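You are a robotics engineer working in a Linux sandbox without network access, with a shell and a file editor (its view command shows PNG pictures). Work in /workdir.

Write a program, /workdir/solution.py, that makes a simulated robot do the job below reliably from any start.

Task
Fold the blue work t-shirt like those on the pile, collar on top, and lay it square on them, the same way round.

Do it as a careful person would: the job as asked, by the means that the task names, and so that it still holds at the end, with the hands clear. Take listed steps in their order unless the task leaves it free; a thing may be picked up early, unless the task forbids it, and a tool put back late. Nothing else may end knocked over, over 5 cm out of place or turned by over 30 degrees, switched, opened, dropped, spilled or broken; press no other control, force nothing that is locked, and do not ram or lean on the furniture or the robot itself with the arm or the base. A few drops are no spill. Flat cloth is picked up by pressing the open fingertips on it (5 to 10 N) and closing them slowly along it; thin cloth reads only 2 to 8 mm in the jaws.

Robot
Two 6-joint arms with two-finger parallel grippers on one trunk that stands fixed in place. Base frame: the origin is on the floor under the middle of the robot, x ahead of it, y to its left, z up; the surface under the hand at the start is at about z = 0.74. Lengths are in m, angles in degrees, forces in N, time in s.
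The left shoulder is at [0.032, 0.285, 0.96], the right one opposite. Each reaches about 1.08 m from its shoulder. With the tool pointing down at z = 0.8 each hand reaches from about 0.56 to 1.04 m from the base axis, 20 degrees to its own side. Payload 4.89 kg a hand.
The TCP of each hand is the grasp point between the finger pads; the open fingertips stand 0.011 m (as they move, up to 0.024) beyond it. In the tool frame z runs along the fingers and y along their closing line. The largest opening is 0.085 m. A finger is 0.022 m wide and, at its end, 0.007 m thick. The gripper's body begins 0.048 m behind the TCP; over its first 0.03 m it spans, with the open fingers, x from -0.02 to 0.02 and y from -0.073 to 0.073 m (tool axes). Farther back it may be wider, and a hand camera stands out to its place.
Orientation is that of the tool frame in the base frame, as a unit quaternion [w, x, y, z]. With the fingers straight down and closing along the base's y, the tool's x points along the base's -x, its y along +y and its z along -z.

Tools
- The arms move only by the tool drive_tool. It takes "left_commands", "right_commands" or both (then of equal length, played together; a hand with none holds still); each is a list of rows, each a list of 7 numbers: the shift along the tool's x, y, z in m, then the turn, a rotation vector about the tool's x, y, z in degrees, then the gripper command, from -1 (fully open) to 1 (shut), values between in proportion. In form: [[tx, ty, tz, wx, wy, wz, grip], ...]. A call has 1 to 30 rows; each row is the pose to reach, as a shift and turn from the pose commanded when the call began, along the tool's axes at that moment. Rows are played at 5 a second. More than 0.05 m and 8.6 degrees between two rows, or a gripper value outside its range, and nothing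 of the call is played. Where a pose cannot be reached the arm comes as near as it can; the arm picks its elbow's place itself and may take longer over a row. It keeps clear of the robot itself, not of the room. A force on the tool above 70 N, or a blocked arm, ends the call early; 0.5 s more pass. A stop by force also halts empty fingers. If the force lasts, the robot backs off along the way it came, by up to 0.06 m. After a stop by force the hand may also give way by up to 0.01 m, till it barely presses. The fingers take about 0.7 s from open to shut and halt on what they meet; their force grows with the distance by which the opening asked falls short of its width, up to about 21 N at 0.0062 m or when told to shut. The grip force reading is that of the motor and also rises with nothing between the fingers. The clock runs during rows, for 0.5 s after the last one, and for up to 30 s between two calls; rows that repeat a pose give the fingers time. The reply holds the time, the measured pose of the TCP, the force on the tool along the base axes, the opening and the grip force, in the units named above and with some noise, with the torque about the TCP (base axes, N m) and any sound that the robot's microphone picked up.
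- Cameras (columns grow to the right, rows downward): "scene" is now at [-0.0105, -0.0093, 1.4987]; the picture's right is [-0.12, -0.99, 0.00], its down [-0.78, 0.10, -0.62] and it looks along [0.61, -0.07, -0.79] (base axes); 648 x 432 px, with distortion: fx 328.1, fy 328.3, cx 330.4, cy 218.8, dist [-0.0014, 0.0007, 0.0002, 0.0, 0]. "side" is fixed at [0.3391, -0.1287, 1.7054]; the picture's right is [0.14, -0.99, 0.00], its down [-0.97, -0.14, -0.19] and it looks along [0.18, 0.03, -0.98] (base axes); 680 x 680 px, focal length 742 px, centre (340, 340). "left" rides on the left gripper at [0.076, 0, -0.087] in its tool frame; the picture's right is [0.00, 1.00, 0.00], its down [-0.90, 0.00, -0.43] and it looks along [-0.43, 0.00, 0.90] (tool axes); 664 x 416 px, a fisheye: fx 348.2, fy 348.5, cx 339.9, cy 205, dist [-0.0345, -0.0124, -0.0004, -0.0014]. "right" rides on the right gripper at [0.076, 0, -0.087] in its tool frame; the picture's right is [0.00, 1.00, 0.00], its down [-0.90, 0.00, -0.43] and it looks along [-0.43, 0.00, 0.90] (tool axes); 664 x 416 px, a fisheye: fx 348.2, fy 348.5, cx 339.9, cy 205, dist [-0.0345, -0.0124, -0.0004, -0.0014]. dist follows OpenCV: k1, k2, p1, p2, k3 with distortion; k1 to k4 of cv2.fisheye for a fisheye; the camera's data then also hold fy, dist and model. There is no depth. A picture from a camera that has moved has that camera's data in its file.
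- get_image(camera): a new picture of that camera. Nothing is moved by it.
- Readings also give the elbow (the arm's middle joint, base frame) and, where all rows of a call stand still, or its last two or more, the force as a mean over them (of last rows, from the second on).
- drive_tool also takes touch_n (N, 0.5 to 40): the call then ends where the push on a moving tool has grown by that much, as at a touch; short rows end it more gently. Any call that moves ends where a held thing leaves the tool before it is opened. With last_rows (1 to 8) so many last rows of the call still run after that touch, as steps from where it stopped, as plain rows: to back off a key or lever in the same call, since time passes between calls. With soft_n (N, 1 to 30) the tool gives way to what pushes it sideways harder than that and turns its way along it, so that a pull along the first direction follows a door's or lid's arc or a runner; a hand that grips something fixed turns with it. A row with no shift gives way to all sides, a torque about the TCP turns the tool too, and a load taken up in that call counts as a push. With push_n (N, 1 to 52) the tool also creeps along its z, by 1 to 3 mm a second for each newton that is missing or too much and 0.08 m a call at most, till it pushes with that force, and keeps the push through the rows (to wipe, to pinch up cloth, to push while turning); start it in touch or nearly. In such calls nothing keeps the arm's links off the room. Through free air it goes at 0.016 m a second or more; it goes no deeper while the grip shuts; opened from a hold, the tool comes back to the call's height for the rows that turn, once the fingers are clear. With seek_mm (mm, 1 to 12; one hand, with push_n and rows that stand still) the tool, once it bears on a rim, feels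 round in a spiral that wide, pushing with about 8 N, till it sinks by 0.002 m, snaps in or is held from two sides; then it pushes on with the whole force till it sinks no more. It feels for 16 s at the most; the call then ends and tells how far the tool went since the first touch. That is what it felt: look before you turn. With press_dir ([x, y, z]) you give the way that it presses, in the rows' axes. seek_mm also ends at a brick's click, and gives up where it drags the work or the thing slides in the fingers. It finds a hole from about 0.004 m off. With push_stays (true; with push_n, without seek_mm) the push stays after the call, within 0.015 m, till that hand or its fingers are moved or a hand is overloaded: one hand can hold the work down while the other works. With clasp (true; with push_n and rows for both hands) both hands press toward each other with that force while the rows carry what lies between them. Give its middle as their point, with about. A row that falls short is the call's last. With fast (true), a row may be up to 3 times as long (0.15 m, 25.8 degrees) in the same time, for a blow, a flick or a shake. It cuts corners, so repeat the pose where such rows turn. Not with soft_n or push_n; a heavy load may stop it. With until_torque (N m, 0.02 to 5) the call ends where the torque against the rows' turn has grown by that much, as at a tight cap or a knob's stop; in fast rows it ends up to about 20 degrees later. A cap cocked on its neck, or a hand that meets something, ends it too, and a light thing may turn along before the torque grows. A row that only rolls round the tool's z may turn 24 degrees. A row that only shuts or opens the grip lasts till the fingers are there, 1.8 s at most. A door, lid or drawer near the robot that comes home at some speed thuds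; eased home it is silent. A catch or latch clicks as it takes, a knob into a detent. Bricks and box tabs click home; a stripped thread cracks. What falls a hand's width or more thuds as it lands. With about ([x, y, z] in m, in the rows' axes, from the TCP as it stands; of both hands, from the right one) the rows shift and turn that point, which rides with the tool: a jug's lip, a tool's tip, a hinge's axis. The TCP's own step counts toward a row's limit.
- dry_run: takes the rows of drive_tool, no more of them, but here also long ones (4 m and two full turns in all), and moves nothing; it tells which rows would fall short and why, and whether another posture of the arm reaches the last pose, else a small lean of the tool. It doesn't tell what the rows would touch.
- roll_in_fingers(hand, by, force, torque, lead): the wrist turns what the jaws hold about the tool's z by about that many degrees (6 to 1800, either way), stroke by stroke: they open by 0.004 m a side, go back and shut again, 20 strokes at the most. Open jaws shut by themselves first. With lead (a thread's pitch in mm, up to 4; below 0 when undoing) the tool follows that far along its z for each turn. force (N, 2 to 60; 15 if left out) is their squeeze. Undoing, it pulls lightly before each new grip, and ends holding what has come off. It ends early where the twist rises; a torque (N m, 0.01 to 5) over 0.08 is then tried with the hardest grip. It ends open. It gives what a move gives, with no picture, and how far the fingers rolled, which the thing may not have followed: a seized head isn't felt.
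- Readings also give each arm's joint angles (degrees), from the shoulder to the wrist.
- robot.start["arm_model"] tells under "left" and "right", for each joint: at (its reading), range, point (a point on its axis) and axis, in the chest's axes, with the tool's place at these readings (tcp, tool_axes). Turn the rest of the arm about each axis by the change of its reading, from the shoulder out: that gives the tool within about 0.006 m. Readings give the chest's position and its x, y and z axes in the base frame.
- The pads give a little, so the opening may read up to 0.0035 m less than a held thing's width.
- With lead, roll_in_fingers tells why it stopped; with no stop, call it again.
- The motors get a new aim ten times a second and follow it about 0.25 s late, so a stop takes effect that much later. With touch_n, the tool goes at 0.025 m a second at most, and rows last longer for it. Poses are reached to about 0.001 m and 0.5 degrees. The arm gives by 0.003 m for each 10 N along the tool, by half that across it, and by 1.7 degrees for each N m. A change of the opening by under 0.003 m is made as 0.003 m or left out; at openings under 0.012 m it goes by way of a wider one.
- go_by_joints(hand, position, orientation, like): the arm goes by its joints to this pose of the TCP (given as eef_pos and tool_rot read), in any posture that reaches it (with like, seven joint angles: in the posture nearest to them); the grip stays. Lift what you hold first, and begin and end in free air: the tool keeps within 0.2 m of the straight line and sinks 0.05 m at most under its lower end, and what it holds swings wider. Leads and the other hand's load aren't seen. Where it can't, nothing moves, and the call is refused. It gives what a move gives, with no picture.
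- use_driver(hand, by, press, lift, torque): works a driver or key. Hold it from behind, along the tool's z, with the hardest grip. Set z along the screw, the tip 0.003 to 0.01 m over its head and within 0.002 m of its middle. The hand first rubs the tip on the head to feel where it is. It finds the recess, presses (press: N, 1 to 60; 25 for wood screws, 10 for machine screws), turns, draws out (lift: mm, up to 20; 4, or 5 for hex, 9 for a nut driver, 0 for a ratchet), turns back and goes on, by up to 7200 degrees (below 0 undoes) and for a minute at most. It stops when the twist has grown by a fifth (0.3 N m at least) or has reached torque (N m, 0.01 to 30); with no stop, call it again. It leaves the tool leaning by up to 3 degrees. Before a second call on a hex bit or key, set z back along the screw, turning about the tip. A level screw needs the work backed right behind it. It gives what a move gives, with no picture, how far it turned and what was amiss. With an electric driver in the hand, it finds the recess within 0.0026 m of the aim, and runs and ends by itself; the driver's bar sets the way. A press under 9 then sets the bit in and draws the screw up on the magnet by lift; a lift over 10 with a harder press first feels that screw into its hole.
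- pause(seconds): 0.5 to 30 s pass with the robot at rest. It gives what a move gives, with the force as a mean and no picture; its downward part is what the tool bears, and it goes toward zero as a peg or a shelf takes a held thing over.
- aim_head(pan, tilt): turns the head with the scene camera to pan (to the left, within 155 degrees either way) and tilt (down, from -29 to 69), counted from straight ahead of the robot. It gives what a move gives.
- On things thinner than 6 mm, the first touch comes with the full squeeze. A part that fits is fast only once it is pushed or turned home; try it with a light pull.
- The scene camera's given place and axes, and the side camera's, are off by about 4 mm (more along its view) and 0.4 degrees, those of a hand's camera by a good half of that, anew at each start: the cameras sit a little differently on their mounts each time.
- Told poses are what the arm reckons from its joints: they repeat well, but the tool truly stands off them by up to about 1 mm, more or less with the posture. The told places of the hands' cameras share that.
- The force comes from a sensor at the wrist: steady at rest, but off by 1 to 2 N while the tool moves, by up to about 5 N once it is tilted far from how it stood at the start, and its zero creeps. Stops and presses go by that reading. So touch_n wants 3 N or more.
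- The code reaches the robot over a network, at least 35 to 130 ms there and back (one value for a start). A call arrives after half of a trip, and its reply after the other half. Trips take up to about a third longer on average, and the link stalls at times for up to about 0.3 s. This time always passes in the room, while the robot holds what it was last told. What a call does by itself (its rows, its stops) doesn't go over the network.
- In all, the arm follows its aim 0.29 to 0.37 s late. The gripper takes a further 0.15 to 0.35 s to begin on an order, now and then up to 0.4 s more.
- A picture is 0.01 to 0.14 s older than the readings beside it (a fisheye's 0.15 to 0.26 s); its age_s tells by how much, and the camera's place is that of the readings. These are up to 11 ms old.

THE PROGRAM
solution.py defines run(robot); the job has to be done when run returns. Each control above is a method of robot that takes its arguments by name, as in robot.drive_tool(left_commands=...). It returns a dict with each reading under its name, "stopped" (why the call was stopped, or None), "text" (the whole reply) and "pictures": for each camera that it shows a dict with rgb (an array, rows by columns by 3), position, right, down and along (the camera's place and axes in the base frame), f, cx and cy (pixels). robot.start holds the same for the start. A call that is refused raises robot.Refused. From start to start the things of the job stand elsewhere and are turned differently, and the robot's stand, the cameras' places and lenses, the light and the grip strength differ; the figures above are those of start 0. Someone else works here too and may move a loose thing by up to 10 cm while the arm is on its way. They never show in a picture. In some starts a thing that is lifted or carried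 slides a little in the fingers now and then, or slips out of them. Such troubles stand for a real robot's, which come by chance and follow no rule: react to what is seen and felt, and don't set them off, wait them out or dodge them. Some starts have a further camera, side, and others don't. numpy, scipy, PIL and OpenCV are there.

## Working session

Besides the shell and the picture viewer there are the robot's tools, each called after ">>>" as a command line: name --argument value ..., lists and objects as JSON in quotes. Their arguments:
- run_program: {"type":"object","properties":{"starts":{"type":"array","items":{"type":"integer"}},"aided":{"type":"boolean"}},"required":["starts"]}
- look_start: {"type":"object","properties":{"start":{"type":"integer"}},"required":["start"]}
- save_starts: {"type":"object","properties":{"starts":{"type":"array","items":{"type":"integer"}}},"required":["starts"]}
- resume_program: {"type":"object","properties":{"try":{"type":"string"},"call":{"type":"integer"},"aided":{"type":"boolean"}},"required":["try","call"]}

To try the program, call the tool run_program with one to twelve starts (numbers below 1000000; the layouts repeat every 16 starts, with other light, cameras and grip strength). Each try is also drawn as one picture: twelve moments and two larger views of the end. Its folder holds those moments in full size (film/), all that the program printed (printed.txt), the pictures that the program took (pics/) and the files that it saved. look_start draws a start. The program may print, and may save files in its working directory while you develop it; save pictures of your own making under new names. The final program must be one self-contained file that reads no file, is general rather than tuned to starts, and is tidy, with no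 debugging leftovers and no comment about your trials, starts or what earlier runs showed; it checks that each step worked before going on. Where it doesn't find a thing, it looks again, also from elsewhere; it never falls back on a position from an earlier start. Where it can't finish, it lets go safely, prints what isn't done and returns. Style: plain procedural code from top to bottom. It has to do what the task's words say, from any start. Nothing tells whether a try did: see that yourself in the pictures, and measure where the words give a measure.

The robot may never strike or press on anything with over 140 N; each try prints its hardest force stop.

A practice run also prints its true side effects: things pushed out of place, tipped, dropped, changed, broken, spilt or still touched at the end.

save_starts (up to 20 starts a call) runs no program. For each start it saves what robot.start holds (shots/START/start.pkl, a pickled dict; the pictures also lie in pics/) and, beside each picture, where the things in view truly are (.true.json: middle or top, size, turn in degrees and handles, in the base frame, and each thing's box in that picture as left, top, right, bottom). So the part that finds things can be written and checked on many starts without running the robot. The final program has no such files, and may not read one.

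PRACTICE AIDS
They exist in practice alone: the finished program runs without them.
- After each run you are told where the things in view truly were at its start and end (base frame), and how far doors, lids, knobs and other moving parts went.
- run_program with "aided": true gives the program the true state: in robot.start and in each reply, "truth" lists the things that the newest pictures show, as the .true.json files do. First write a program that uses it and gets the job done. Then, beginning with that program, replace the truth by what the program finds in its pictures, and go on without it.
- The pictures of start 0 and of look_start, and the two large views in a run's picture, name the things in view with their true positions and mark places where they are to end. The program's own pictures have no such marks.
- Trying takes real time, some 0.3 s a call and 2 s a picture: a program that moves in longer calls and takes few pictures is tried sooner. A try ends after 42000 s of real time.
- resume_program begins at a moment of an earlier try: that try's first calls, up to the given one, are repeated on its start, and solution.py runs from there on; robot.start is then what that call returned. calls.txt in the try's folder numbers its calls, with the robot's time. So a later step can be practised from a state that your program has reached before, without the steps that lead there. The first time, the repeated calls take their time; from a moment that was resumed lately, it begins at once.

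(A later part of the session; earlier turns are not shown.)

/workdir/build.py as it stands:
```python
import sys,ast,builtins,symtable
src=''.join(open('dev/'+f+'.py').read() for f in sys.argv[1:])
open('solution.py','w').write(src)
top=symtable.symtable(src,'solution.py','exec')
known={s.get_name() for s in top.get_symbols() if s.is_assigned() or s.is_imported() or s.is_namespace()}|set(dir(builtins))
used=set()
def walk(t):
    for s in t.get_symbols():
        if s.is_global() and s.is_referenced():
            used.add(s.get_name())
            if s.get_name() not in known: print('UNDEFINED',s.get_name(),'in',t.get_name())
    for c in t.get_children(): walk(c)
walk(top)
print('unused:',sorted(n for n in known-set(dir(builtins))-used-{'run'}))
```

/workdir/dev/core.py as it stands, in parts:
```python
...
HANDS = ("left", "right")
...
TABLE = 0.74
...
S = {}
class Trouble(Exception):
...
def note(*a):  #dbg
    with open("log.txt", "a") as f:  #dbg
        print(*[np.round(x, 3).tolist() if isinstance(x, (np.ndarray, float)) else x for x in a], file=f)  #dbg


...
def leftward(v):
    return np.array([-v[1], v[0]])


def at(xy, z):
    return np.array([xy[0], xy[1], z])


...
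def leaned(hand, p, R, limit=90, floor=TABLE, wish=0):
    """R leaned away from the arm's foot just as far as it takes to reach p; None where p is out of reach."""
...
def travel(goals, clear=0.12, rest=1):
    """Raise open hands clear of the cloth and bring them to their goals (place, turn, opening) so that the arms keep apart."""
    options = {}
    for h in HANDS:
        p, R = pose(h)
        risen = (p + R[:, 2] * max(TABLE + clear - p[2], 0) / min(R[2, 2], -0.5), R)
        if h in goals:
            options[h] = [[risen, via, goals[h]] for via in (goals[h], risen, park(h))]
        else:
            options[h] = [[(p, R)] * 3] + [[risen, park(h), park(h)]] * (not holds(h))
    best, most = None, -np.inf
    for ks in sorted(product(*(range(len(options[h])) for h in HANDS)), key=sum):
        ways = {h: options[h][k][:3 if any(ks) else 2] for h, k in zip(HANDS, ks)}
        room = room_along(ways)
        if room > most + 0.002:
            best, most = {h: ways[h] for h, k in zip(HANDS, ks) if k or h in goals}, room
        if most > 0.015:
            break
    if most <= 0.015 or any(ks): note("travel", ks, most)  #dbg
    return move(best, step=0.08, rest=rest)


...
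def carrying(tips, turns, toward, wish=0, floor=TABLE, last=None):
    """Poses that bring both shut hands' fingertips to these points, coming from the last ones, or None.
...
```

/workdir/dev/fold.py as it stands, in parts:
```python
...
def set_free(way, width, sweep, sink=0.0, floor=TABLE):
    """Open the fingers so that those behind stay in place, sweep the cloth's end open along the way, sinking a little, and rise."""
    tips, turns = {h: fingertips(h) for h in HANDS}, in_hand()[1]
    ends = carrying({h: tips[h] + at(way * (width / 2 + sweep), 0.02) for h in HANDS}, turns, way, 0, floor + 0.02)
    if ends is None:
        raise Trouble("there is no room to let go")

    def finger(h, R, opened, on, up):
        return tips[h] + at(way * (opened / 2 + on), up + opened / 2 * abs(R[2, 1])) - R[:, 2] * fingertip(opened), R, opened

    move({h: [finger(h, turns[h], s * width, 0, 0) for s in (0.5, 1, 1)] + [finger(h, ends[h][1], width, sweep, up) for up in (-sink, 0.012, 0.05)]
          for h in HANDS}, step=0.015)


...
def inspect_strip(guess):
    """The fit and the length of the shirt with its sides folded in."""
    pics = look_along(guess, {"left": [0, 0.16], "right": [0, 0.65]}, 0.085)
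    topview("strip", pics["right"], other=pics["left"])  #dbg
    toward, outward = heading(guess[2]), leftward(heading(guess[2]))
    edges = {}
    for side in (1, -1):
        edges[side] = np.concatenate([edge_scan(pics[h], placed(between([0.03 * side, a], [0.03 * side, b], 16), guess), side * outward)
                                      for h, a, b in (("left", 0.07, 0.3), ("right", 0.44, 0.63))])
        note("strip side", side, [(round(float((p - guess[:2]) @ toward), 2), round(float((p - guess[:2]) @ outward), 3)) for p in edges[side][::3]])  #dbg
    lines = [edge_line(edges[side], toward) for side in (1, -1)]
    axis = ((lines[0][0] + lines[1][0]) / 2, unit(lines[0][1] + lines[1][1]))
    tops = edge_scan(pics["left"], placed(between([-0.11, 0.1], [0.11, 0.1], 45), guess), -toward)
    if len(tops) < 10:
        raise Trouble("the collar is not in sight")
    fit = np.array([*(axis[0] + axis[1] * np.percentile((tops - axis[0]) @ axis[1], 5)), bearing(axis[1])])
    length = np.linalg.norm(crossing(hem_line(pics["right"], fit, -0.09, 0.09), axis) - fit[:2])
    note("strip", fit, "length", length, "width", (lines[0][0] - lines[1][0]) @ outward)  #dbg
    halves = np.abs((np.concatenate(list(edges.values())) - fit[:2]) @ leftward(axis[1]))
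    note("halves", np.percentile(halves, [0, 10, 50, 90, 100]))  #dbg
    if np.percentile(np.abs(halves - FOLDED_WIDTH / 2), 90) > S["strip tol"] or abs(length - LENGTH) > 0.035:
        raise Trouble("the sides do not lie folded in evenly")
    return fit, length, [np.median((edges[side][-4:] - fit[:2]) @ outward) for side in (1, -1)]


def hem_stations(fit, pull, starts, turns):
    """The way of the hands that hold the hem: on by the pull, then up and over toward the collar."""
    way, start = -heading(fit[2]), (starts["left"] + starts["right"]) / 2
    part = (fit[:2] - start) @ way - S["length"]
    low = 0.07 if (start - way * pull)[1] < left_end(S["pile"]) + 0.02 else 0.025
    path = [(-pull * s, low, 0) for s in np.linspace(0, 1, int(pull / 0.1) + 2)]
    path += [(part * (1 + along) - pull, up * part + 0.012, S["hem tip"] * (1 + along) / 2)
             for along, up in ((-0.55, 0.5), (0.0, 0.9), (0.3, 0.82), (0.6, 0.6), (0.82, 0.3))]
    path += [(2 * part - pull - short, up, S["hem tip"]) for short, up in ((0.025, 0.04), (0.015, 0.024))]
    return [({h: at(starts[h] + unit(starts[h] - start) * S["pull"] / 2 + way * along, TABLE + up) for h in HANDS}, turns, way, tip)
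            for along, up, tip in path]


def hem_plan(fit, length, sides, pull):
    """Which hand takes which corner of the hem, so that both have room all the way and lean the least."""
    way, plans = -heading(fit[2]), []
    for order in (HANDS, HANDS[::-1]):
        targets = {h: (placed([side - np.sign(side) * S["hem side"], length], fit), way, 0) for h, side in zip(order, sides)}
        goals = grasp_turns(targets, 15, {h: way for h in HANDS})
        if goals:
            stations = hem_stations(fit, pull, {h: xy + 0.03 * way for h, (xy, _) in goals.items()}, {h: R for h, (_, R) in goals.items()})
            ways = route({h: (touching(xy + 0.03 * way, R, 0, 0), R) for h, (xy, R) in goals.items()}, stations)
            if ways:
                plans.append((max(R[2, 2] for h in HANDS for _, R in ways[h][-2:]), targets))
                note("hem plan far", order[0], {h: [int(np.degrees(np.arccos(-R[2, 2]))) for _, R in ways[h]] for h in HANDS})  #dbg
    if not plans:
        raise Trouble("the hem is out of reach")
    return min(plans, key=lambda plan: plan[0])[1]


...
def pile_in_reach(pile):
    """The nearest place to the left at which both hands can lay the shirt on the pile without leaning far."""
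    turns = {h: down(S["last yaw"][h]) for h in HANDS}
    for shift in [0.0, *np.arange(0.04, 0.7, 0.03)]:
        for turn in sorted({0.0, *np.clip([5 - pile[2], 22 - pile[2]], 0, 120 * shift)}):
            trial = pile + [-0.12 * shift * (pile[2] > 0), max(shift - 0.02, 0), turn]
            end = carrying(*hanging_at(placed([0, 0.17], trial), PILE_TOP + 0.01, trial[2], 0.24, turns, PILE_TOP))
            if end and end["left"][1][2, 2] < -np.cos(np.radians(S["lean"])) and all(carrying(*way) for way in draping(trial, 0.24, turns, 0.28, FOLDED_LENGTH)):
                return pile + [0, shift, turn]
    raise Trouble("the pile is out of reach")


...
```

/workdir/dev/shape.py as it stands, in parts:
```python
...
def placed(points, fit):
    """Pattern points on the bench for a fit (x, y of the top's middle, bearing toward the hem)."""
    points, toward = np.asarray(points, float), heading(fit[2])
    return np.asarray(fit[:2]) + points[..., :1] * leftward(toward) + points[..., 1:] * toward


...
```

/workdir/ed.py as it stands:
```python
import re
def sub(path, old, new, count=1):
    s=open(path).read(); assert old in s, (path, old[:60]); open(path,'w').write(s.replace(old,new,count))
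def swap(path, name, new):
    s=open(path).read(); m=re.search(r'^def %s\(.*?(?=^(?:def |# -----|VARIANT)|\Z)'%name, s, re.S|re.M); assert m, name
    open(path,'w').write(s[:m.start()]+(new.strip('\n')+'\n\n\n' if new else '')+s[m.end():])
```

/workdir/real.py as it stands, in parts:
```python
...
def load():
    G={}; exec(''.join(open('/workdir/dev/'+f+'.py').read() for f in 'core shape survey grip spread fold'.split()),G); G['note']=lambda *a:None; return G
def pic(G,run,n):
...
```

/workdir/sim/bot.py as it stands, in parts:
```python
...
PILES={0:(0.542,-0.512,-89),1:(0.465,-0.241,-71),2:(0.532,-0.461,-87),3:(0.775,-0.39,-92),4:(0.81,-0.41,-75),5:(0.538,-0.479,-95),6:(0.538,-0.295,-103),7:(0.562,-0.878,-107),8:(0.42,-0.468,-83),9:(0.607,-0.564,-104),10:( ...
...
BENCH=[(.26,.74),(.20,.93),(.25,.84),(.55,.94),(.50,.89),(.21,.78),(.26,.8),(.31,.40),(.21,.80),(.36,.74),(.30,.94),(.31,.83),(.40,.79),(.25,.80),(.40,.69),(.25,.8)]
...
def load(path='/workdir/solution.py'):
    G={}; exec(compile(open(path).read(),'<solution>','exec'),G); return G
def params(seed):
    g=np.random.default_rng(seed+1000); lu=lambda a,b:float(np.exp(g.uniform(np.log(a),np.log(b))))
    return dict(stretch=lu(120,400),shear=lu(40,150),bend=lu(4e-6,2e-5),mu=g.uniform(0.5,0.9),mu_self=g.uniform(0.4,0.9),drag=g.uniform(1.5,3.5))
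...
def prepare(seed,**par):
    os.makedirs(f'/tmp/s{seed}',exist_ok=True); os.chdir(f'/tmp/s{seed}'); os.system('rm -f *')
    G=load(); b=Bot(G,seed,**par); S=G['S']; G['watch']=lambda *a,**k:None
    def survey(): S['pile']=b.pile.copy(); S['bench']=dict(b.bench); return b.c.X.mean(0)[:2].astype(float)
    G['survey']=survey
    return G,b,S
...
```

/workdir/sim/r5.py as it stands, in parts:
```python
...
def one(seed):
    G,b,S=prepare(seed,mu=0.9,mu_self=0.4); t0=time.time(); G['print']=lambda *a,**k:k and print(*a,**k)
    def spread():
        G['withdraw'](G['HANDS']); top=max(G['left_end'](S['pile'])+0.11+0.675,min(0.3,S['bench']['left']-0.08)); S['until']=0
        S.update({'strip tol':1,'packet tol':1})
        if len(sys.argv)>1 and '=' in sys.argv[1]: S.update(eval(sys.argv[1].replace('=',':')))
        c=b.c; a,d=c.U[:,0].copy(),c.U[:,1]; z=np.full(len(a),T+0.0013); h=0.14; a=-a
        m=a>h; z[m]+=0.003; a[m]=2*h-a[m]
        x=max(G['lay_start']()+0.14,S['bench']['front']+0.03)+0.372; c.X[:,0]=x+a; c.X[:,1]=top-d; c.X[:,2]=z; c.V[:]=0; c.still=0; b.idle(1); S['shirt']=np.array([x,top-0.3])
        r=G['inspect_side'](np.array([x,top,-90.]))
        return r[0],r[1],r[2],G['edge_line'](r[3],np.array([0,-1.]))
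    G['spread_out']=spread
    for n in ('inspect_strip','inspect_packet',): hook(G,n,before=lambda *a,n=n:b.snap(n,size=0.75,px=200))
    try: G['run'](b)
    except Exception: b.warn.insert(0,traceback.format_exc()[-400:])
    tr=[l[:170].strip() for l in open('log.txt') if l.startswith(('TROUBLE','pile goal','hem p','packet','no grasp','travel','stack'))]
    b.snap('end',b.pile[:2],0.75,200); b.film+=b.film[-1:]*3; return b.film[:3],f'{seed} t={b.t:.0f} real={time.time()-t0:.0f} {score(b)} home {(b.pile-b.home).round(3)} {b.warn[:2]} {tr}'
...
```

```bash
cd /tmp; grep -v "truth\|pic " s0/log.txt | tail -13 | cut -c1-200; echo; grep -v "truth\|pic " s8/log.txt | sed -n '17,36p' | cut -c1-200
```

```text
t=21.7 n=1 real=0 | l [0.627 0.27  0.776] F[-0.2, -0.4, 0.7] w=0.004 | r [ 0.506 -0.24   0.776] F[-0.1, 0.2, 0.9] w=0.004
t=24.7 n=10 real=1 | l [0.682 0.271 0.833] F[0.0, 0.0, 0.0] w=0.03 | r [ 0.561 -0.239  0.833] F[0.0, 0.0, 0.0] w=0.03
t=26.4 n=5 real=0 | l [0.596 0.259 1.01 ] F[0.0, 0.0, 0.0] w=0.085 | r [ 0.606 -0.231  1.01 ] F[0.0, 0.0, 0.0] w=0.085
strip side 1 [(0.07, 0.149), (0.12, 0.149), (0.16, 0.149), (0.21, 0.15), (0.25, 0.15), (0.3, 0.149), (0.53, 0.146), (0.57, 0.146), (0.6, 0.145)]
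strip side -1 [(0.07, -0.094), (0.12, -0.093), (0.16, -0.093), (0.21, -0.093), (0.25, -0.094), (0.5, -0.13), (0.54, -0.131), (0.58, -0.13), (0.62, -0.129)]
strip [0.628, 0.422, -91.554] length 0.679 width 0.257
halves [0.117, 0.119, 0.126, 0.14, 0.142]
hem plan far right {'left': [0, 0, 0, 19, 39, 9, 9, 9, 9, 19, 19, 19], 'right': [19, 19, 19, 19, 19, 19, 14, 22, 22, 27, 27, 27]}
t=29.4 n=9 real=0 | l [ 0.473 -0.253  0.882] F[0.0, 0.0, 0.0] w=0.045 | r [ 0.7   -0.259  0.884] F[0.0, 0.0, 0.0] w=0.045
target right [0.692, -0.259] [0.027, 1.0] 0 -> [0.692, -0.254] [0.027, 1.0]
target left [0.473, -0.253] [0.027, 1.0] 0 ->
TROUBLE the hem could not be taken
t=33.1 n=13 real=0 | l [0.42 0.62 1.05] F[0.0, 0.0, 0.0] w=0.045 | r [ 0.42 -0.4   1.05] F[0.0, 0.0, 0.0] w=0.045

strip side 1 [(0.07, 0.151), (0.12, 0.151), (0.16, 0.151), (0.21, 0.151), (0.25, 0.151), (0.3, 0.15), (0.53, 0.151), (0.57, 0.151), (0.6, 0.15)]
strip side -1 [(0.07, -0.091), (0.12, -0.092), (0.16, -0.097), (0.21, -0.104), (0.25, -0.112), (0.49, -0.124), (0.53, -0.124), (0.57, -0.123), (0.6, -0.124)]
strip [0.632, 0.477, -91.595] length 0.672 width 0.261
halves [0.119, 0.122, 0.133, 0.138, 0.14]
hem plan far right {'left': [0, 0, 0, 9, 19, 9, 9, 9, 9, 19, 19, 19], 'right': [19, 19, 19, 19, 19, 19, 19, 22, 22, 22, 22, 22]}
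t=29.2 n=9 real=0 | l [ 0.486 -0.191  0.882] F[0.0, 0.0, 0.0] w=0.045 | r [ 0.712 -0.197  0.884] F[0.0, 0.0, 0.0] w=0.045
target right [0.705, -0.197] [0.028, 1.0] 0 -> [0.705, -0.193] [0.028, 1.0]
target left [0.486, -0.191] [0.028, 1.0] 0 -> [0.488, -0.198] [0.028, 1.0]
t=31.3 n=5 real=0 | l [ 0.488 -0.18   0.763] F[0.0, 0.0, 0.0] w=0.03 | r [ 0.714 -0.175  0.765] F[0.0, 0.0, 0.0] w=0.03
t=33.3 n=5 real=1 | l [ 0.489 -0.165  0.764] F[-0.1, -0.7, 0.2] w=0.004 | r [ 0.714 -0.16   0.767] F[0.0, -0.2, 0.0] w=0.004
hem pull 0.311
t=40.0 n=30 real=3 | l [0.49  0.037 0.83 ] F[0.3, -0.1, 0.0] w=0.004 | r [0.72  0.042 0.829] F[-0.3, -0.1, 0.0] w=0.004
t=41.4 n=3 real=1 | l [0.491 0.059 0.787] F[0.2, 0.0, 0.6] w=0.004 | r [0.72  0.06  0.788] F[-0.2, -0.1, 0.1] w=0.004
t=44.8 n=10 real=1 | l [0.492 0.114 0.841] F[0.0, 0.0, 0.0] w=0.03 | r [0.722 0.11  0.837] F[0.0, 0.0, 0.0] w=0.03
t=47.3 n=9 real=1 | l [0.492 0.114 0.841] F[0.0, 0.0, 0.0] w=0.03 | r [ 0.42 -0.4   1.05] F[0.0, 0.0, 0.0] w=0.045
t=49.8 n=9 real=1 | l [ 0.616 -0.108  1.12 ] F[0.0, 0.0, 0.0] w=0.085 | r [ 0.42 -0.4   1.05] F[0.0, 0.0, 0.0] w=0.045
packet [0.612, 0.178, -92.087] [0.624, 0.167, -91.595] length 0.29 width 0.288
t=51.8 n=5 real=1 | l [ 0.616 -0.108  1.12 ] F[0.0, 0.0, 0.0] w=0.085 | r [ 0.251 -0.489  1.14 ] F[0.0, 0.0, 0.0] w=0.085
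pile seen [0.416, -0.469, 7.0] 0.29 [([0.42, -0.468], np.float64(7.0))]
pile goal [0.416, -0.429, 7.0]
```

View /workdir/v/m0.png

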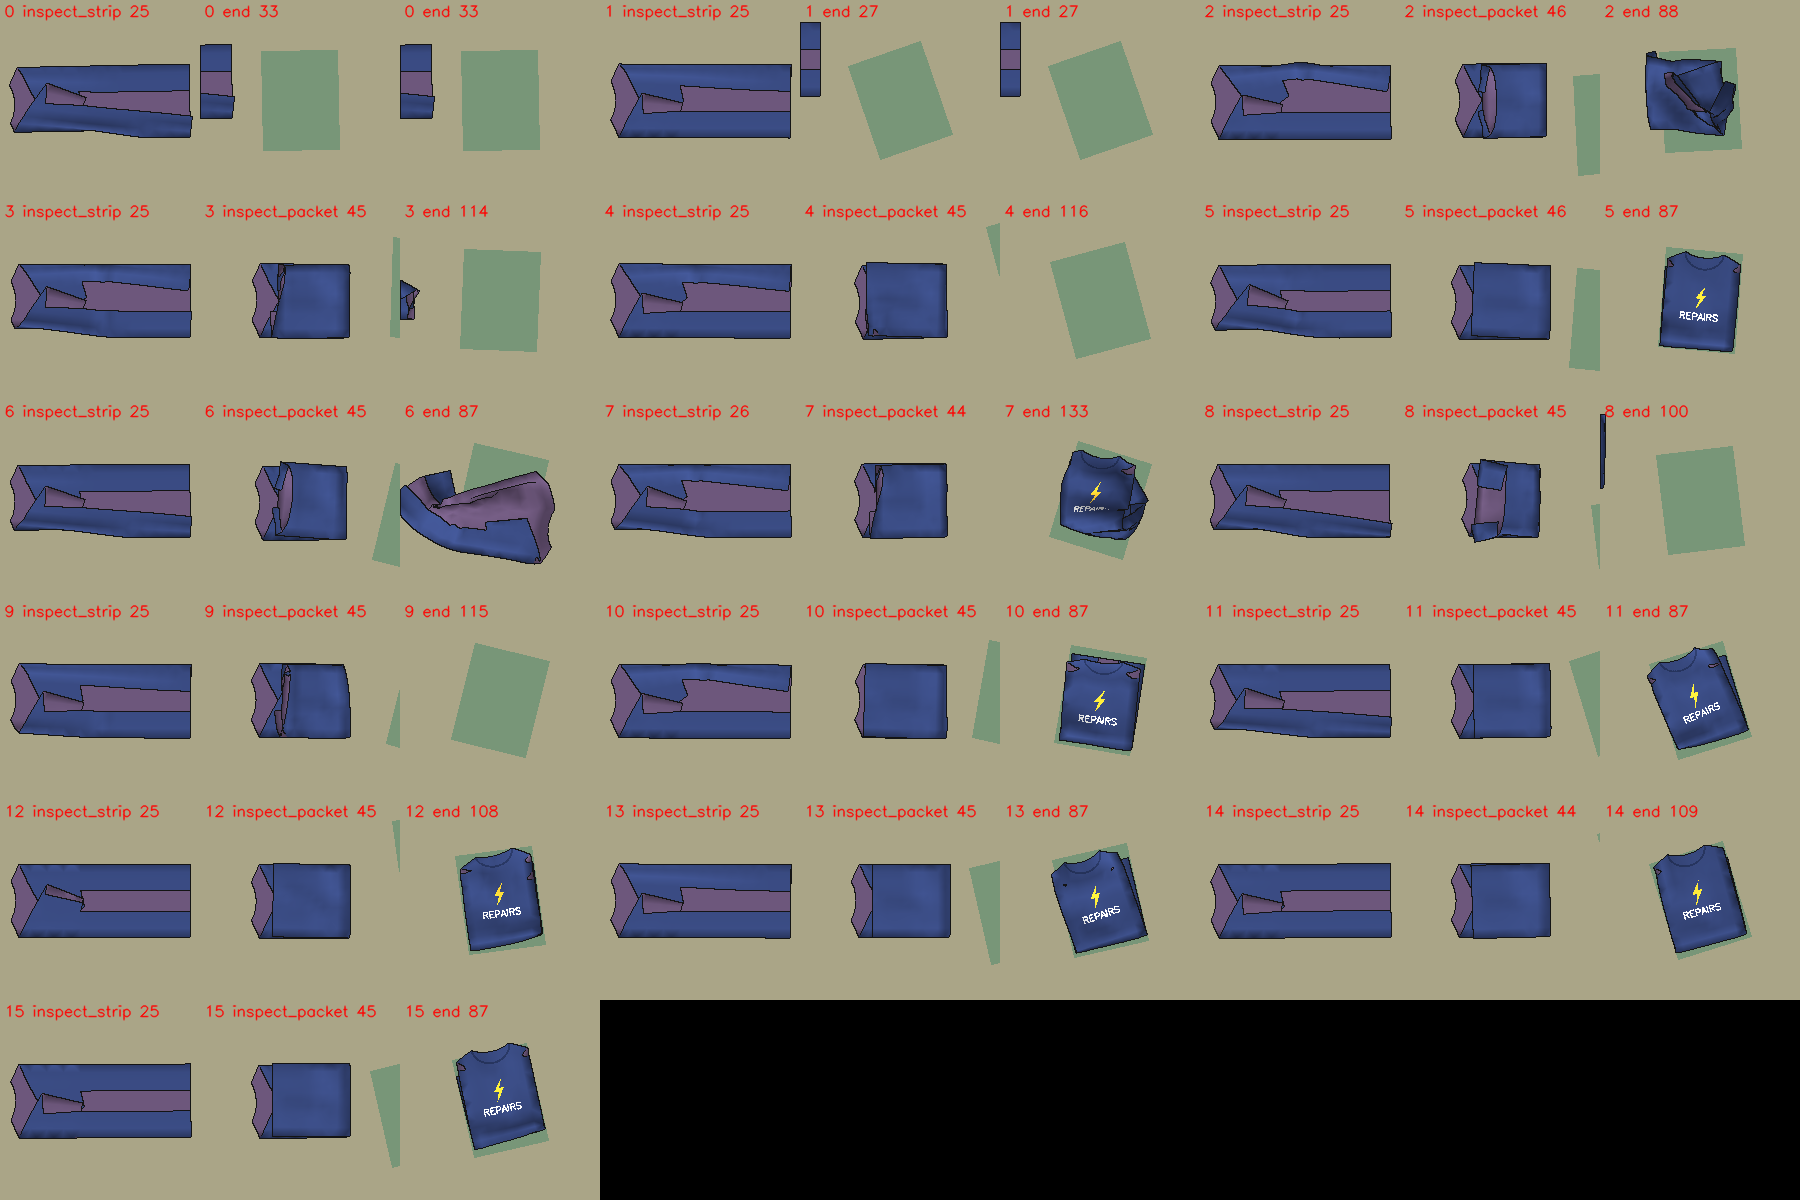

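```bash
cd /workdir && cat > /tmp/e.py <<'E'
import sys; sys.path.insert(0,'/workdir')
from ed import sub, swap
c,sh,sv,g,sp,f=['dev/%s.py'%n for n in 'core shape survey grip spread fold'.split()]
sub(c,'''        risen = (p + R[:, 2] * max(TABLE + clear - p[2], 0) / min(R[2, 2], -0.5), R)''','''        high = p + R[:, 2] * max(TABLE + clear - p[2], 0) / min(R[2, 2], -0.5)
        risen = (high, next(turn for turn in (leaned(h, high, R), R) if turn is not None))''')
sub(f,'int(np.degrees(np.arccos(-R[2, 2])))','int(np.degrees(np.arccos(min(1, -R[2, 2]))))')
sub(f,'(edges[side][-4:] - fit[:2]) @ outward)','(edges[side][-4:] - fit[:2]) @ leftward(axis[1]))')
sub(f,'''    ends = carrying({h: tips[h] + at(way * (width / 2 + sweep), 0.02) for h in HANDS}, turns, way, 0, floor + 0.02)
    if ends is None:
        raise Trouble("there is no room to let go")
''','''    for sweep in sweep * np.array([1, 0.85, 0.7, 0.5]):
        ends = carrying({h: tips[h] + at(way * (width / 2 + sweep), 0) for h in HANDS}, turns, way, 0, floor)
        if ends:
            break
    else:
        raise Trouble("there is no room to let go")
    note("sweep", sweep, *[f"{h} {turns[h][:, 2].round(2)} {ends[h][1][:, 2].round(2)}" for h in HANDS])  #dbg
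''')
sub(f,'placed([0, 0.17], trial)','placed([0, 0.19], trial)')
sub('sim/r5.py','prepare(seed,mu=0.9,mu_self=0.4)','prepare(seed,**params(12))')
sub('sim/r5.py',"'hem p'","'sweep 0.1','sweep 0.0[5-9]'")
E
python3 /tmp/e.py && python3 build.py core shape survey grip spread fold exp && cd sim && cat > /tmp/t.py <<'E'
import sys; sys.path.insert(0,'/workdir/sim')
from bot import *
print(params(12),params(14),params(1),params(8),params(0))
G=load(); S=G['S']; G['settings']()
for k in range(16):
    pile=np.array(PILES[k])+[0,0,90]; S['bench']={'front':BENCH[k][0],'back':BENCH[k][0]+0.79,'left':BENCH[k][1],'right':pile[1]-0.45}; out=[]
    turns={h:G['down'](90) for h in H}
    for lean in (62,55,45,35):
        S['lean']=lean
        try: g=G['pile_in_reach'](pile)
        except Exception as e: out.append('none'); continue
        ls=[]
        for a in (0.07,0.19):
            e=G['carrying'](*G['hanging_at'](G['placed']([0,a],g),0.79,g[2],0.24,turns,0.78)); ls.append(e and int(np.degrees(np.arccos(min(1,-e['left'][1][2,2])))))
        out.append(f'{(g-pile).round(2)[1:]} {ls}')
    print(k,pile,*out,sep=' | ')
E
python3 /tmp/t.py
```

```text
unused: ['TIME_LIMIT']
{'stretch': 173.52007071449057, 'shear': 112.24722089626013, 'bend': 5.871105663525199e-06, 'mu': 0.8441602713868155, 'mu_self': 0.646863206725443, 'drag': 2.8303750724586436} {'stretch': 202.72508423965056, 'shear': 86.75038845079159, 'bend': 1.6971118126785996e-05, 'mu': 0.8970322561668762, 'mu_self': 0.6556968620248596, 'drag': 1.9659268166201822} {'stretch': 250.89621732861303, 'shear': 40.83876035530577, 'bend': 5.410649179782664e-06, 'mu': 0.84315602581645, 'mu_self': 0.43809931713390715, 'drag': 1.9021804888908482} {'stretch': 146.76893863209875, 'shear': 117.15923918498534, 'bend': 5.675955957630897e-06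, 'mu': 0.8935077818195443, 'mu_self': 0.8915941370716036, 'drag': 3.1885513766698357} {'stretch': 224.80334366587297, 'shear': 88.85545442187582, 'bend': 8.535602490132353e-06, 'mu': 0.5812991770178715, 'mu_self': 0.6643795128100263, 'drag': 1.8820725601615775}
0 | [ 0.542 -0.512  1.   ] | [0. 0.] [19, 43] | [0. 0.] [19, 43] | [0. 0.] [19, 43] | [0.04 4.  ] [9, 29]
1 | [ 0.465 -0.241 19.   ] | [0. 0.] [9, 9] | [0. 0.] [9, 9] | [0. 0.] [9, 9] | [0. 0.] [9, 9]
2 | [ 0.532 -0.461  3.   ] | [0. 0.] [9, 22] | [0. 0.] [9, 22] | [0. 0.] [9, 22] | [0. 0.] [9, 22]
3 | [ 0.775 -0.39  -2.   ] | [0.1 7. ] [19, 43] | [0.1 7. ] [19, 43] | [ 0.1 12. ] [19, 35] | [ 0.13 15.6 ] [9, 31]
4 | [ 0.81 -0.41 15.  ] | [0.07 7.  ] [31, 41] | [0.07 7.  ] [31, 41] | [0.07 7.  ] [31, 41] | [0.13 7.  ] [22, 27]
5 | [ 0.538 -0.479 -5.   ] | [0. 0.] [14, 35] | [0. 0.] [14, 35] | [0. 0.] [14, 35] | [0.04 4.8 ] [9, 22]
6 | [  0.538  -0.295 -13.   ] | [0. 0.] [9, 9] | [0. 0.] [9, 9] | [0. 0.] [9, 9] | [0. 0.] [9, 9]
7 | [  0.562  -0.878 -17.   ] | [ 0.31 37.2 ] [31, 41] | [ 0.31 37.2 ] [31, 41] | [ 0.31 37.2 ] [31, 41] | [ 0.34 39.  ] [22, 31]
8 | [ 0.42  -0.468  7.   ] | [0.04 0.  ] [9, 0] | [0.04 0.  ] [9, 0] | [0.04 0.  ] [9, 0] | [0.04 0.  ] [9, 0]
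9 | [  0.607  -0.564 -14.   ] | [ 0.13 15.6 ] [19, 41] | [ 0.13 15.6 ] [19, 41] | [ 0.13 15.6 ] [19, 41] | [ 0.16 19.  ] [9, 22]
10 | [  0.64   -0.262 -10.   ] | [0. 0.] [0, 29] | [0. 0.] [0, 29] | [0. 0.] [0, 29] | [0. 0.] [0, 29]
11 | [ 0.626 -0.464 17.   ] | [0. 0.] [22, 29] | [0. 0.] [22, 29] | [0. 0.] [22, 29] | [0. 0.] [22, 29]
12 | [ 0.745 -0.48   8.   ] | [0.07 8.4 ] [22, 43] | [0.07 8.4 ] [22, 43] | [ 0.1 12. ] [19, 31] | [ 0.13 14.  ] [9, 29]
13 | [ 0.592 -0.432 13.   ] | [0. 0.] [14, 19] | [0. 0.] [14, 19] | [0. 0.] [14, 19] | [0. 0.] [14, 19]
14 | [ 0.727 -0.581 17.   ] | [0.1 5. ] [41, 48] | [0.1 5. ] [41, 48] | [0.13 5.  ] [31, 41] | [0.16 5.  ] [19, 39]
15 | [ 0.574 -0.375 13.   ] | [0. 0.] [9, 9] | [0. 0.] [9, 9] | [0. 0.] [9, 9] | [0. 0.] [9, 9]
```

```bash
cd /workdir && sed -i 's/lean=55/lean=45/' dev/exp.py && python3 build.py core shape survey grip spread fold exp && cd sim && export OMP_NUM_THREADS=1 OPENBLAS_NUM_THREADS=1; timeout 570 python3 r5.py 0 1 2 3 4 5 6 7 8 9 10 11 12 13 14 15 2>&1 | sed 's/run>goes_well>fold_and_stack>//g' | cut -c1-700
```

```text
unused: ['TIME_LIMIT']
/workdir/sim/bot.py:165: RuntimeWarning: invalid value encountered in scalar divide
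  return f"far {100*(u.max()-.186):+.1f} near {100*(-u.min()-.186):+.1f} left {100*(v.max()-.143):+.1f} right {100*(-v.min()-.143):+.1f} neck {100*(n@[-np.sin(a),np.cos(a)]):+.1f} fill {m.sum()/np.prod(box[1]):.2f} front {(o[...,3]<0).sum()/m.sum():.2f} top {100*(c.X[:,2].max()-0.779):.1f}"
/workdir/sim/bot.py:165: RuntimeWarning: invalid value encountered in scalar divide
  return f"far {100*(u.max()-.186):+.1f} near {100*(-u.min()-.186):+.1f} left {100*(v.max()-.143):+.1f} right {100*(-v.min()-.143):+.1f} neck {100*(n@[-np.sin(a),np.cos(a)]):+.1f} fill {m.sum()/np.prod(box[1]):.2f} front {(o[...,3]<0).sum()/m.sum():.2f} top {100*(c.X[:,2].max()-0.779):.1f}"
/workdir/sim/bot.py:165: RuntimeWarning: divide by zero encountered in scalar divide
  return f"far {100*(u.max()-.186):+.1f} near {100*(-u.min()-.186):+.1f} left {100*(v.max()-.143):+.1f} right {100*(-v.min()-.143):+.1f} neck {100*(n@[-np.sin(a),np.cos(a)]):+.1f} fill {m.sum()/np.prod(box[1]):.2f} front {(o[...,3]<0).sum()/m.sum():.2f} top {100*(c.X[:,2].max()-0.779):.1f}"
0 t=87 real=25 far -1.9 near -4.4 left -0.3 right -0.3 neck -0.1 fill 0.98 front 1.00 top 5.3 home [0. 0. 0.] [] ['packet [0.621, 0.113, -91.947] [0.619, 0.1, -91.699] length 0.34 width 0.279', 'pile goal [0.537, -0.515, 1.0]', 'stack [-0.146, -0.188] [0.146, 0.182] print 755 914 [-0.006, -0.06] [0.0, -0.046]']
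1 t=82 real=33 far +28.2 near -29.5 left +44.1 right -35.4 neck +53.7 fill nan front nan top 4.2 home [0. 0. 0.] ['clearance -0.006 [0.75 0.33 0.84] [0.51 0.32 0.9 ] inspect_packet>withdraw>travel>move>play', 'clearance -0.015 [0.75 0.4  0.86] [0.45 0.4  0.86] stack>lay_on_pile>take_hold>hover>travel>move>play'] ['travel (2, 2) 0.005', 'travel (1, 2) -0.006', 'packet [0.612, 0.4, -91.17] [0.624, 0.385, -91.317] length 0.317 width 0.29', 'pile goal [0.464, -0.242, 19.0]', 'travel (2, 2) 0.01', 'travel (2, 2) -0.015', 'travel (2, 2) -0.016', 'TROUBLE the folded shirt could not be taken', 'travel (2, 2) -0.044']
2 t=78 real=30 far +6.4 near -14.4 left +45.4 right -41.5 neck +56.7 fill 1.08 front 1.00 top 3.6 home [0. 0. 0.] [] ['packet [0.615, 0.134, -90.859] [0.621, 0.122, -91.35] length 0.314 width 0.281', 'pile goal [0.528, -0.461, 3.0]', 'TROUBLE the folded shirt could not be taken']
3 t=101 real=15 far -9.6 near +3.5 left +56.9 right -54.1 neck +68.7 fill nan front nan top 4.1 home [ 0.003 -0.001  0.011] ['clearance -0.001 [0.86 0.35 0.86] [0.54 0.37 0.86] stack>lay_on_pile>take_hold>hover>travel>move>play'] ['packet [0.741, 0.323, -93.448] [0.736, 0.313, -91.913] length 0.302 width 0.299', 'pile goal [0.771, -0.291, 10.0]', 'travel (2, 2) -0.001', 'travel (2, 2) 0.012', 'TROUBLE the folded shirt could not be taken']
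4 t=100 real=30 far -1.1 near -1.7 left +60.0 right -50.6 neck +69.9 fill nan front nan top 5.4 home [0.001 0.002 0.013] [] ['travel (2, 2) 0.013', 'packet [0.686, 0.3, -94.446] [0.686, 0.292, -91.944] length 0.323 width 0.286', 'pile goal [0.807, -0.339, 22.0]', 'TROUBLE the folded shirt could not be taken']
5 t=78 real=15 far -0.1 near -7.9 left +47.5 right -43.0 neck +58.7 fill 0.83 front 1.00 top 3.3 home [0. 0. 0.] [] ['packet [0.626, 0.128, -92.312] [0.621, 0.11, -91.543] length 0.321 width 0.283', 'pile goal [0.535, -0.478, -4.916]', 'TROUBLE the folded shirt could not be taken']
6 t=80 real=31 far -6.9 near +1.9 left +49.7 right -47.8 neck +60.0 fill nan front nan top 3.2 home [0. 0. 0.] ['clearance -0.010 [0.76 0.4  0.86] [0.46 0.42 0.86] stack>lay_on_pile>take_hold>hover>travel>move>play', 'clearance -0.009 [0.76 0.4  0.86] [0.46 0.42 0.86] stack>lay_on_pile>take_hold>hover>travel>move>play'] ['packet [0.617, 0.329, -93.606] [0.621, 0.316, -91.802] length 0.277 width 0.283', 'pile goal [0.535, -0.295, -13.0]', 'travel (2, 2) -0.01', 'travel (2, 2) -0.009', 'TROUBLE the folded shirt could not be taken', 'travel (2, 2) -0.039']
7 t=131 real=36 far -12.3 near +16.6 left +43.1 right -30.0 neck +40.7 fill 0.58 front 0.98 top 11.8 home [ 0.014 -0.003  0.017] ['reach left [ 0.44  -0.383  1.127] 0.818 123 stack>lay_on_pile>carry>move>play', 'reach left [ 0.437 -0.386  1.127] 0.820 119 stack>lay_on_pile>carry>move>play'] ['packet [0.619, 0.12, -90.343] [0.625, 0.1, -90.924] length 0.341 width 0.286', 'pile goal [0.56, -0.566, 20.2]', 'sweep 0.1 left [ 0.03 -0.52 -0.85] [ 0.2  -0.61 -0.77] right [-0.16 -0.06 -0.98] [-0.16 -0.06 -0.98]', 'stack [-0.138, -0.188] [0.278, 0.172] print 479 911 [-0.008, -0.012] [0.0, -0.046]', 'TROUBLE the shirt does not lie square on the pile']
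8 t=99 real=23 far +22.1 near -28.2 left +49.0 right -43.1 neck +59.8 fill nan front nan top 2.7 home [0. 0. 0.] [] ['packet [0.622, 0.179, -91.777] [0.625, 0.167, -91.85] length 0.315 width 0.282', 'pile goal [0.416, -0.429, 7.0]', 'TROUBLE the folded shirt could not be taken']
9 t=109 real=26 far -1.6 near -2.2 left -0.4 right +0.3 neck -0.9 fill 0.96 front 0.95 top 6.3 home [ 0.004 -0.004 -0.293] [] ['packet [0.622, 0.153, -90.988] [0.624, 0.144, -91.416] length 0.343 width 0.281', 'pile goal [0.602, -0.436, 1.294]', 'sweep 0.1 left [ 0.17 -0.34 -0.93] [ 0.68 -0.49 -0.55] right [-0.17 -0.   -0.98] [-0.17 -0.   -0.98]', 'stack [-0.152, -0.188] [0.138, 0.206] print 829 932 [-0.006, -0.052] [0.0, -0.046]']
10 t=79 real=20 far -14.6 near +8.2 left +46.9 right -42.2 neck +57.6 fill 0.62 front 0.81 top 7.6 home [0. 0. 0.] ['clearance -0.011 [0.76 0.34 0.86] [0.46 0.36 0.86] stack>lay_on_pile>take_hold>hover>travel>move>play', 'clearance -0.010 [0.76 0.34 0.86] [0.46 0.35 0.86] stack>lay_on_pile>take_hold>hover>travel>move>play'] ['packet [0.62, 0.356, -94.317] [0.625, 0.341, -91.806] length 0.321 width 0.286', 'pile goal [0.636, -0.261, -10.0]', 'travel (2, 2) 0.015', 'travel (2, 2) -0.011', 'travel (2, 2) -0.01', 'TROUBLE the folded shirt could not be taken', 'travel (2, 2) -0.004']
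11 t=88 real=22 far -2.7 near +3.7 left +20.6 right +1.1 neck +32.2 fill 0.68 front 0.77 top 10.5 home [0. 0. 0.] [] ['packet [0.615, 0.207, -90.958] [0.623, 0.157, -91.454] length 0.345 width 0.285', 'pile goal [0.623, -0.463, 17.0]', 'sweep 0.1 left [ 0.1  -0.33 -0.94] [ 0.29 -0.43 -0.85] right [-0.17 -0.05 -0.98] [-0.17 -0.05 -0.98]', 'stack [-0.148, -0.22] [0.278, 0.264] print 78 897 [-0.062, -0.06] [-0.002, -0.046]', 'TROUBLE the shirt does not lie square on the pile']
12 t=109 real=31 far +0.2 near -3.0 left -1.0 right +0.8 neck -1.6 fill 0.91 front 0.98 top 9.5 home [0.003 0.    0.011] [] ['packet [0.621, 0.252, -89.974] [0.618, 0.248, -90.479] length 0.366 width 0.285', 'pile goal [0.741, -0.381, 20.0]', 'sweep 0.1 left [-0.04 -0.38 -0.93] [ 0.42 -0.21 -0.88] right [-0.16 -0.06 -0.98] [ 0.  0. -1.]', 'stack [-0.152, -0.19] [0.14, 0.256] print 980 912 [-0.014, -0.018] [0.0, -0.048]', 'TROUBLE the shirt does not lie square on the pile']
13 t=78 real=21 far +10.0 near -14.0 left +48.1 right -41.1 neck +58.3 fill nan front nan top 4.4 home [0. 0. 0.] [] ['packet [0.618, 0.194, -92.039] [0.622, 0.179, -91.236] length 0.314 width 0.283', 'pile goal [0.588, -0.434, 13.0]', 'TROUBLE the folded shirt could not be taken']
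14 t=113 real=38 far +3.2 near -0.7 left +18.8 right +7.8 neck -17.9 fill 0.68 front 0.97 top 9.6 home [ 0.002 -0.    -0.106] [] ['packet [0.614, 0.187, -90.001] [0.627, 0.181, -91.245] length 0.343 width 0.285', 'pile goal [0.725, -0.452, 22.0]', 'sweep 0.1 left [ 0.05 -0.52 -0.85] [ 0.35 -0.55 -0.76] right [-0.16 -0.07 -0.98] [ 0.  0. -1.]', 'stack [-0.226, -0.19] [0.228, 0.26] print 590 913 [-0.058, 0.054] [0.0, -0.05]', 'TROUBLE the shirt does not lie square on the pile', 'TROUBLE the pile cannot be made out']
15 t=78 real=16 far +11.6 near -15.3 left +47.7 right -39.7 neck +58.0 fill inf front 1.00 top 3.0 home [0. 0. 0.] [] ['packet [0.62, 0.249, -92.844] [0.622, 0.236, -91.538] length 0.317 width 0.287', 'pile goal [0.57, -0.374, 12.883]', 'TROUBLE the folded shirt could not be taken']
```

```bash
cd /workdir && python3 - <<'E'
from ed import sub
sub('dev/fold.py','(0.3, 0.82), (0.6, 0.6), (0.82, 0.3)','(0.3, 0.76), (0.6, 0.5), (0.82, 0.26)')
sub('sim/r5.py','params(12)','{**params(14),"mu_self":0.5}')
sub('sim/r5.py',"'sweep 0.1',","")
E
python3 build.py core shape survey grip spread fold exp && cd sim && export OMP_NUM_THREADS=1 OPENBLAS_NUM_THREADS=1; timeout 570 python3 -W ignore r5.py 0 1 2 3 4 5 6 7 8 9 10 11 12 13 14 15 2>&1 | sed 's/run>goes_well>fold_and_stack>//g' | cut -c1-600
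```

```text
unused: ['TIME_LIMIT']
0 t=87 real=24 far -4.1 near -0.5 left -0.1 right +1.0 neck -2.0 fill 0.93 front 0.98 top 6.9 home [0. 0. 0.] [] ['packet [0.619, 0.112, -90.664] [0.619, 0.1, -91.372] length 0.363 width 0.283', 'pile goal [0.537, -0.515, 1.0]', 'stack [-0.156, -0.188] [0.138, 0.202] print 873 914 [-0.014, -0.054] [0.0, -0.046]']
1 t=89 real=34 far +1.4 near -4.7 left -0.3 right +0.5 neck +0.5 fill 0.94 front 0.98 top 5.7 home [0. 0. 0.] ['clearance -0.013 [0.74 0.33 0.84] [0.51 0.34 0.9 ] inspect_packet>withdraw>travel>move>play', 'clearance 0.003 [0.74 0.33 0.84] [0.5  0.26 0.91] inspect_packet>withdraw>travel>move>play'] ['travel (1, 2) -0.013', 'packet [0.616, 0.394, -89.508] [0.617, 0.385, -89.339] length 0.364 width 0.278', 'pile goal [0.464, -0.242, 19.0]', 'stack [-0.156, -0.188] [0.144, 0.25] print 975 915 [-0.006, -0.018] [-0.002, -0.046]', 'TROUBLE the shirt does not lie square on the pile']
2 t=87 real=23 far -4.1 near -4.2 left +0.0 right +0.1 neck +0.7 fill 0.96 front 0.89 top 8.0 home [0. 0. 0.] [] ['packet [0.616, 0.133, -89.212] [0.614, 0.122, -89.333] length 0.367 width 0.28', 'pile goal [0.528, -0.461, 3.0]', 'stack [-0.152, -0.188] [0.152, 0.198] print 1035 919 [0.002, -0.026] [0.0, -0.046]']
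3 t=109 real=37 far +2.8 near -4.3 left +8.3 right -1.3 neck +7.1 fill 0.86 front 1.00 top 5.1 home [ 0.003 -0.001  0.011] [] ['packet [0.737, 0.32, -91.694] [0.728, 0.313, -90.356] length 0.343 width 0.29', 'pile goal [0.771, -0.291, 10.0]', 'stack [-0.138, -0.188] [0.2, 0.238] print 1019 924 [0.042, 0.008] [0.0, -0.046]', 'TROUBLE the shirt does not lie square on the pile']
4 t=109 real=26 far -2.3 near -4.2 left +1.3 right +0.3 neck -0.2 fill 0.96 front 0.84 top 10.2 home [0.001 0.002 0.013] [] ['travel (2, 2) 0.007', 'packet [0.672, 0.295, -89.718] [0.678, 0.292, -89.66] length 0.364 width 0.28', 'pile goal [0.807, -0.339, 22.0]', 'stack [-0.148, -0.188] [0.158, 0.216] print 906 939 [0.008, -0.016] [0.0, -0.046]', 'TROUBLE the shirt does not lie square on the pile']
5 t=87 real=26 far -4.3 near -4.3 left -0.2 right -0.2 neck +0.3 fill 0.98 front 0.87 top 11.0 home [0. 0. 0.] [] ['packet [0.62, 0.124, -89.834] [0.615, 0.11, -89.508] length 0.368 width 0.28', 'pile goal [0.535, -0.478, -4.916]', 'stack [-0.152, -0.188] [0.146, 0.236] print 1040 932 [0.0, -0.018] [0.0, -0.046]', 'TROUBLE the shirt does not lie square on the pile']
6 t=87 real=25 far +0.2 near -1.6 left -0.5 right +0.4 neck -1.9 fill 0.93 front 0.99 top 5.1 home [0. 0. 0.] [] ['packet [0.623, 0.325, -90.934] [0.618, 0.316, -90.26] length 0.366 width 0.28', 'pile goal [0.535, -0.295, -13.0]', 'stack [-0.152, -0.188] [0.142, 0.212] print 1000 912 [-0.012, -0.032] [0.0, -0.046]']
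7 t=133 real=29 far -0.4 near -1.4 left +3.3 right -0.8 neck +2.2 fill 0.87 front 0.99 top 6.5 home [ 0.014 -0.003  0.017] ['clearance -0.003 [ 0.42 -0.41  1.1 ] [ 0.41 -0.65  1.11] stack>lay_on_pile>carry>move>play', 'clearance -0.024 [ 0.42 -0.41  1.1 ] [ 0.41 -0.66  1.11] stack>lay_on_pile>carry>move>play'] ['packet [0.617, 0.118, -89.833] [0.614, 0.1, -89.144] length 0.363 width 0.281', 'pile goal [0.56, -0.566, 20.2]', 'stack [-0.138, -0.188] [0.19, 0.212] print 1262 911 [0.022, 0.012] [0.0, -0.046]', 'TROUBLE the shirt does not lie square on the pile', 'TROUBLE the pile cannot be made ou
8 t=110 real=29 far +26.6 near -28.0 left +48.8 right -44.9 neck +57.5 fill nan front nan top 6.0 home [0. 0. 0.] ['clearance 0.002 [ 0.19 -0.33  1.13] [ 0.42 -0.4   1.05] run>goes_well>put_down>move>play', 'clearance 0.001 [ 0.19 -0.33  1.14] [ 0.42 -0.4   1.05] run>goes_well>put_down>move>play'] ['packet [0.62, 0.18, -90.448] [0.616, 0.167, -89.672] length 0.372 width 0.278', 'pile goal [0.416, -0.429, 7.0]', 'TROUBLE a place is out of reach', 'travel (0, 2) 0.008']
9 t=109 real=23 far -1.3 near -1.3 left -0.3 right +0.1 neck -0.1 fill 0.95 front 0.99 top 3.2 home [ 0.004 -0.004 -0.293] [] ['packet [0.617, 0.15, -90.351] [0.614, 0.144, -89.453] length 0.368 width 0.277', 'pile goal [0.602, -0.436, 1.294]', 'stack [-0.146, -0.188] [0.142, 0.172] print 863 932 [0.0, -0.056] [0.0, -0.046]']
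10 t=87 real=23 far -1.6 near -1.5 left +0.3 right -0.1 neck +1.1 fill 0.94 front 0.98 top 4.7 home [0. 0. 0.] [] ['packet [0.617, 0.353, -89.679] [0.618, 0.341, -89.898] length 0.345 width 0.279', 'pile goal [0.636, -0.261, -10.0]', 'stack [-0.142, -0.188] [0.144, 0.178] print 884 912 [-0.002, -0.06] [0.0, -0.046]']
11 t=87 real=29 far +2.0 near -2.6 left -0.0 right -0.7 neck +0.8 fill 0.93 front 0.99 top 5.8 home [0. 0. 0.] [] ['packet [0.618, 0.169, -89.629] [0.617, 0.157, -89.5] length 0.369 width 0.279', 'pile goal [0.623, -0.463, 17.0]', 'stack [-0.146, -0.188] [0.146, 0.216] print 976 897 [0.004, -0.022] [-0.002, -0.046]', 'TROUBLE the shirt does not lie square on the pile']
12 t=120 real=22 far +0.1 near -2.5 left +7.1 right +4.1 neck -5.1 fill 0.81 front 0.93 top 11.3 home [0.003 0.    0.011] [] ['packet [0.611, 0.254, -90.128] [0.619, 0.248, -90.677] length 0.365 width 0.286', 'pile goal [0.741, -0.381, 20.0]', 'stack [-0.178, -0.19] [0.23, 0.21] print 986 912 [-0.016, 0.032] [0.0, -0.048]', 'TROUBLE the shirt does not lie square on the pile']
13 t=88 real=25 far -0.8 near -2.5 left +0.3 right -0.5 neck +0.3 fill 0.95 front 0.98 top 5.3 home [0. 0. 0.] [] ['packet [0.615, 0.19, -89.374] [0.616, 0.179, -89.465] length 0.364 width 0.279', 'pile goal [0.588, -0.434, 13.0]', 'stack [-0.138, -0.188] [0.154, 0.2] print 879 912 [0.002, -0.044] [0.0, -0.046]']
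14 t=110 real=23 far -0.6 near -2.3 left +0.4 right -0.6 neck +0.1 fill 0.95 front 0.98 top 4.9 home [ 0.002 -0.    -0.106] [] ['packet [0.611, 0.186, -89.404] [0.615, 0.181, -89.251] length 0.34 width 0.279', 'pile goal [0.725, -0.452, 22.0]', 'stack [-0.138, -0.19] [0.152, 0.19] print 852 913 [0.002, -0.047] [0.0, -0.05]']
15 t=87 real=21 far -2.3 near -0.6 left +0.3 right -1.0 neck +0.8 fill 0.96 front 0.98 top 3.5 home [0. 0. 0.] [] ['packet [0.617, 0.247, -89.815] [0.619, 0.236, -89.919] length 0.342 width 0.281', 'pile goal [0.57, -0.374, 12.883]', 'stack [-0.138, -0.188] [0.148, 0.174] print 906 884 [0.006, -0.064] [0.0, -0.046]']
```

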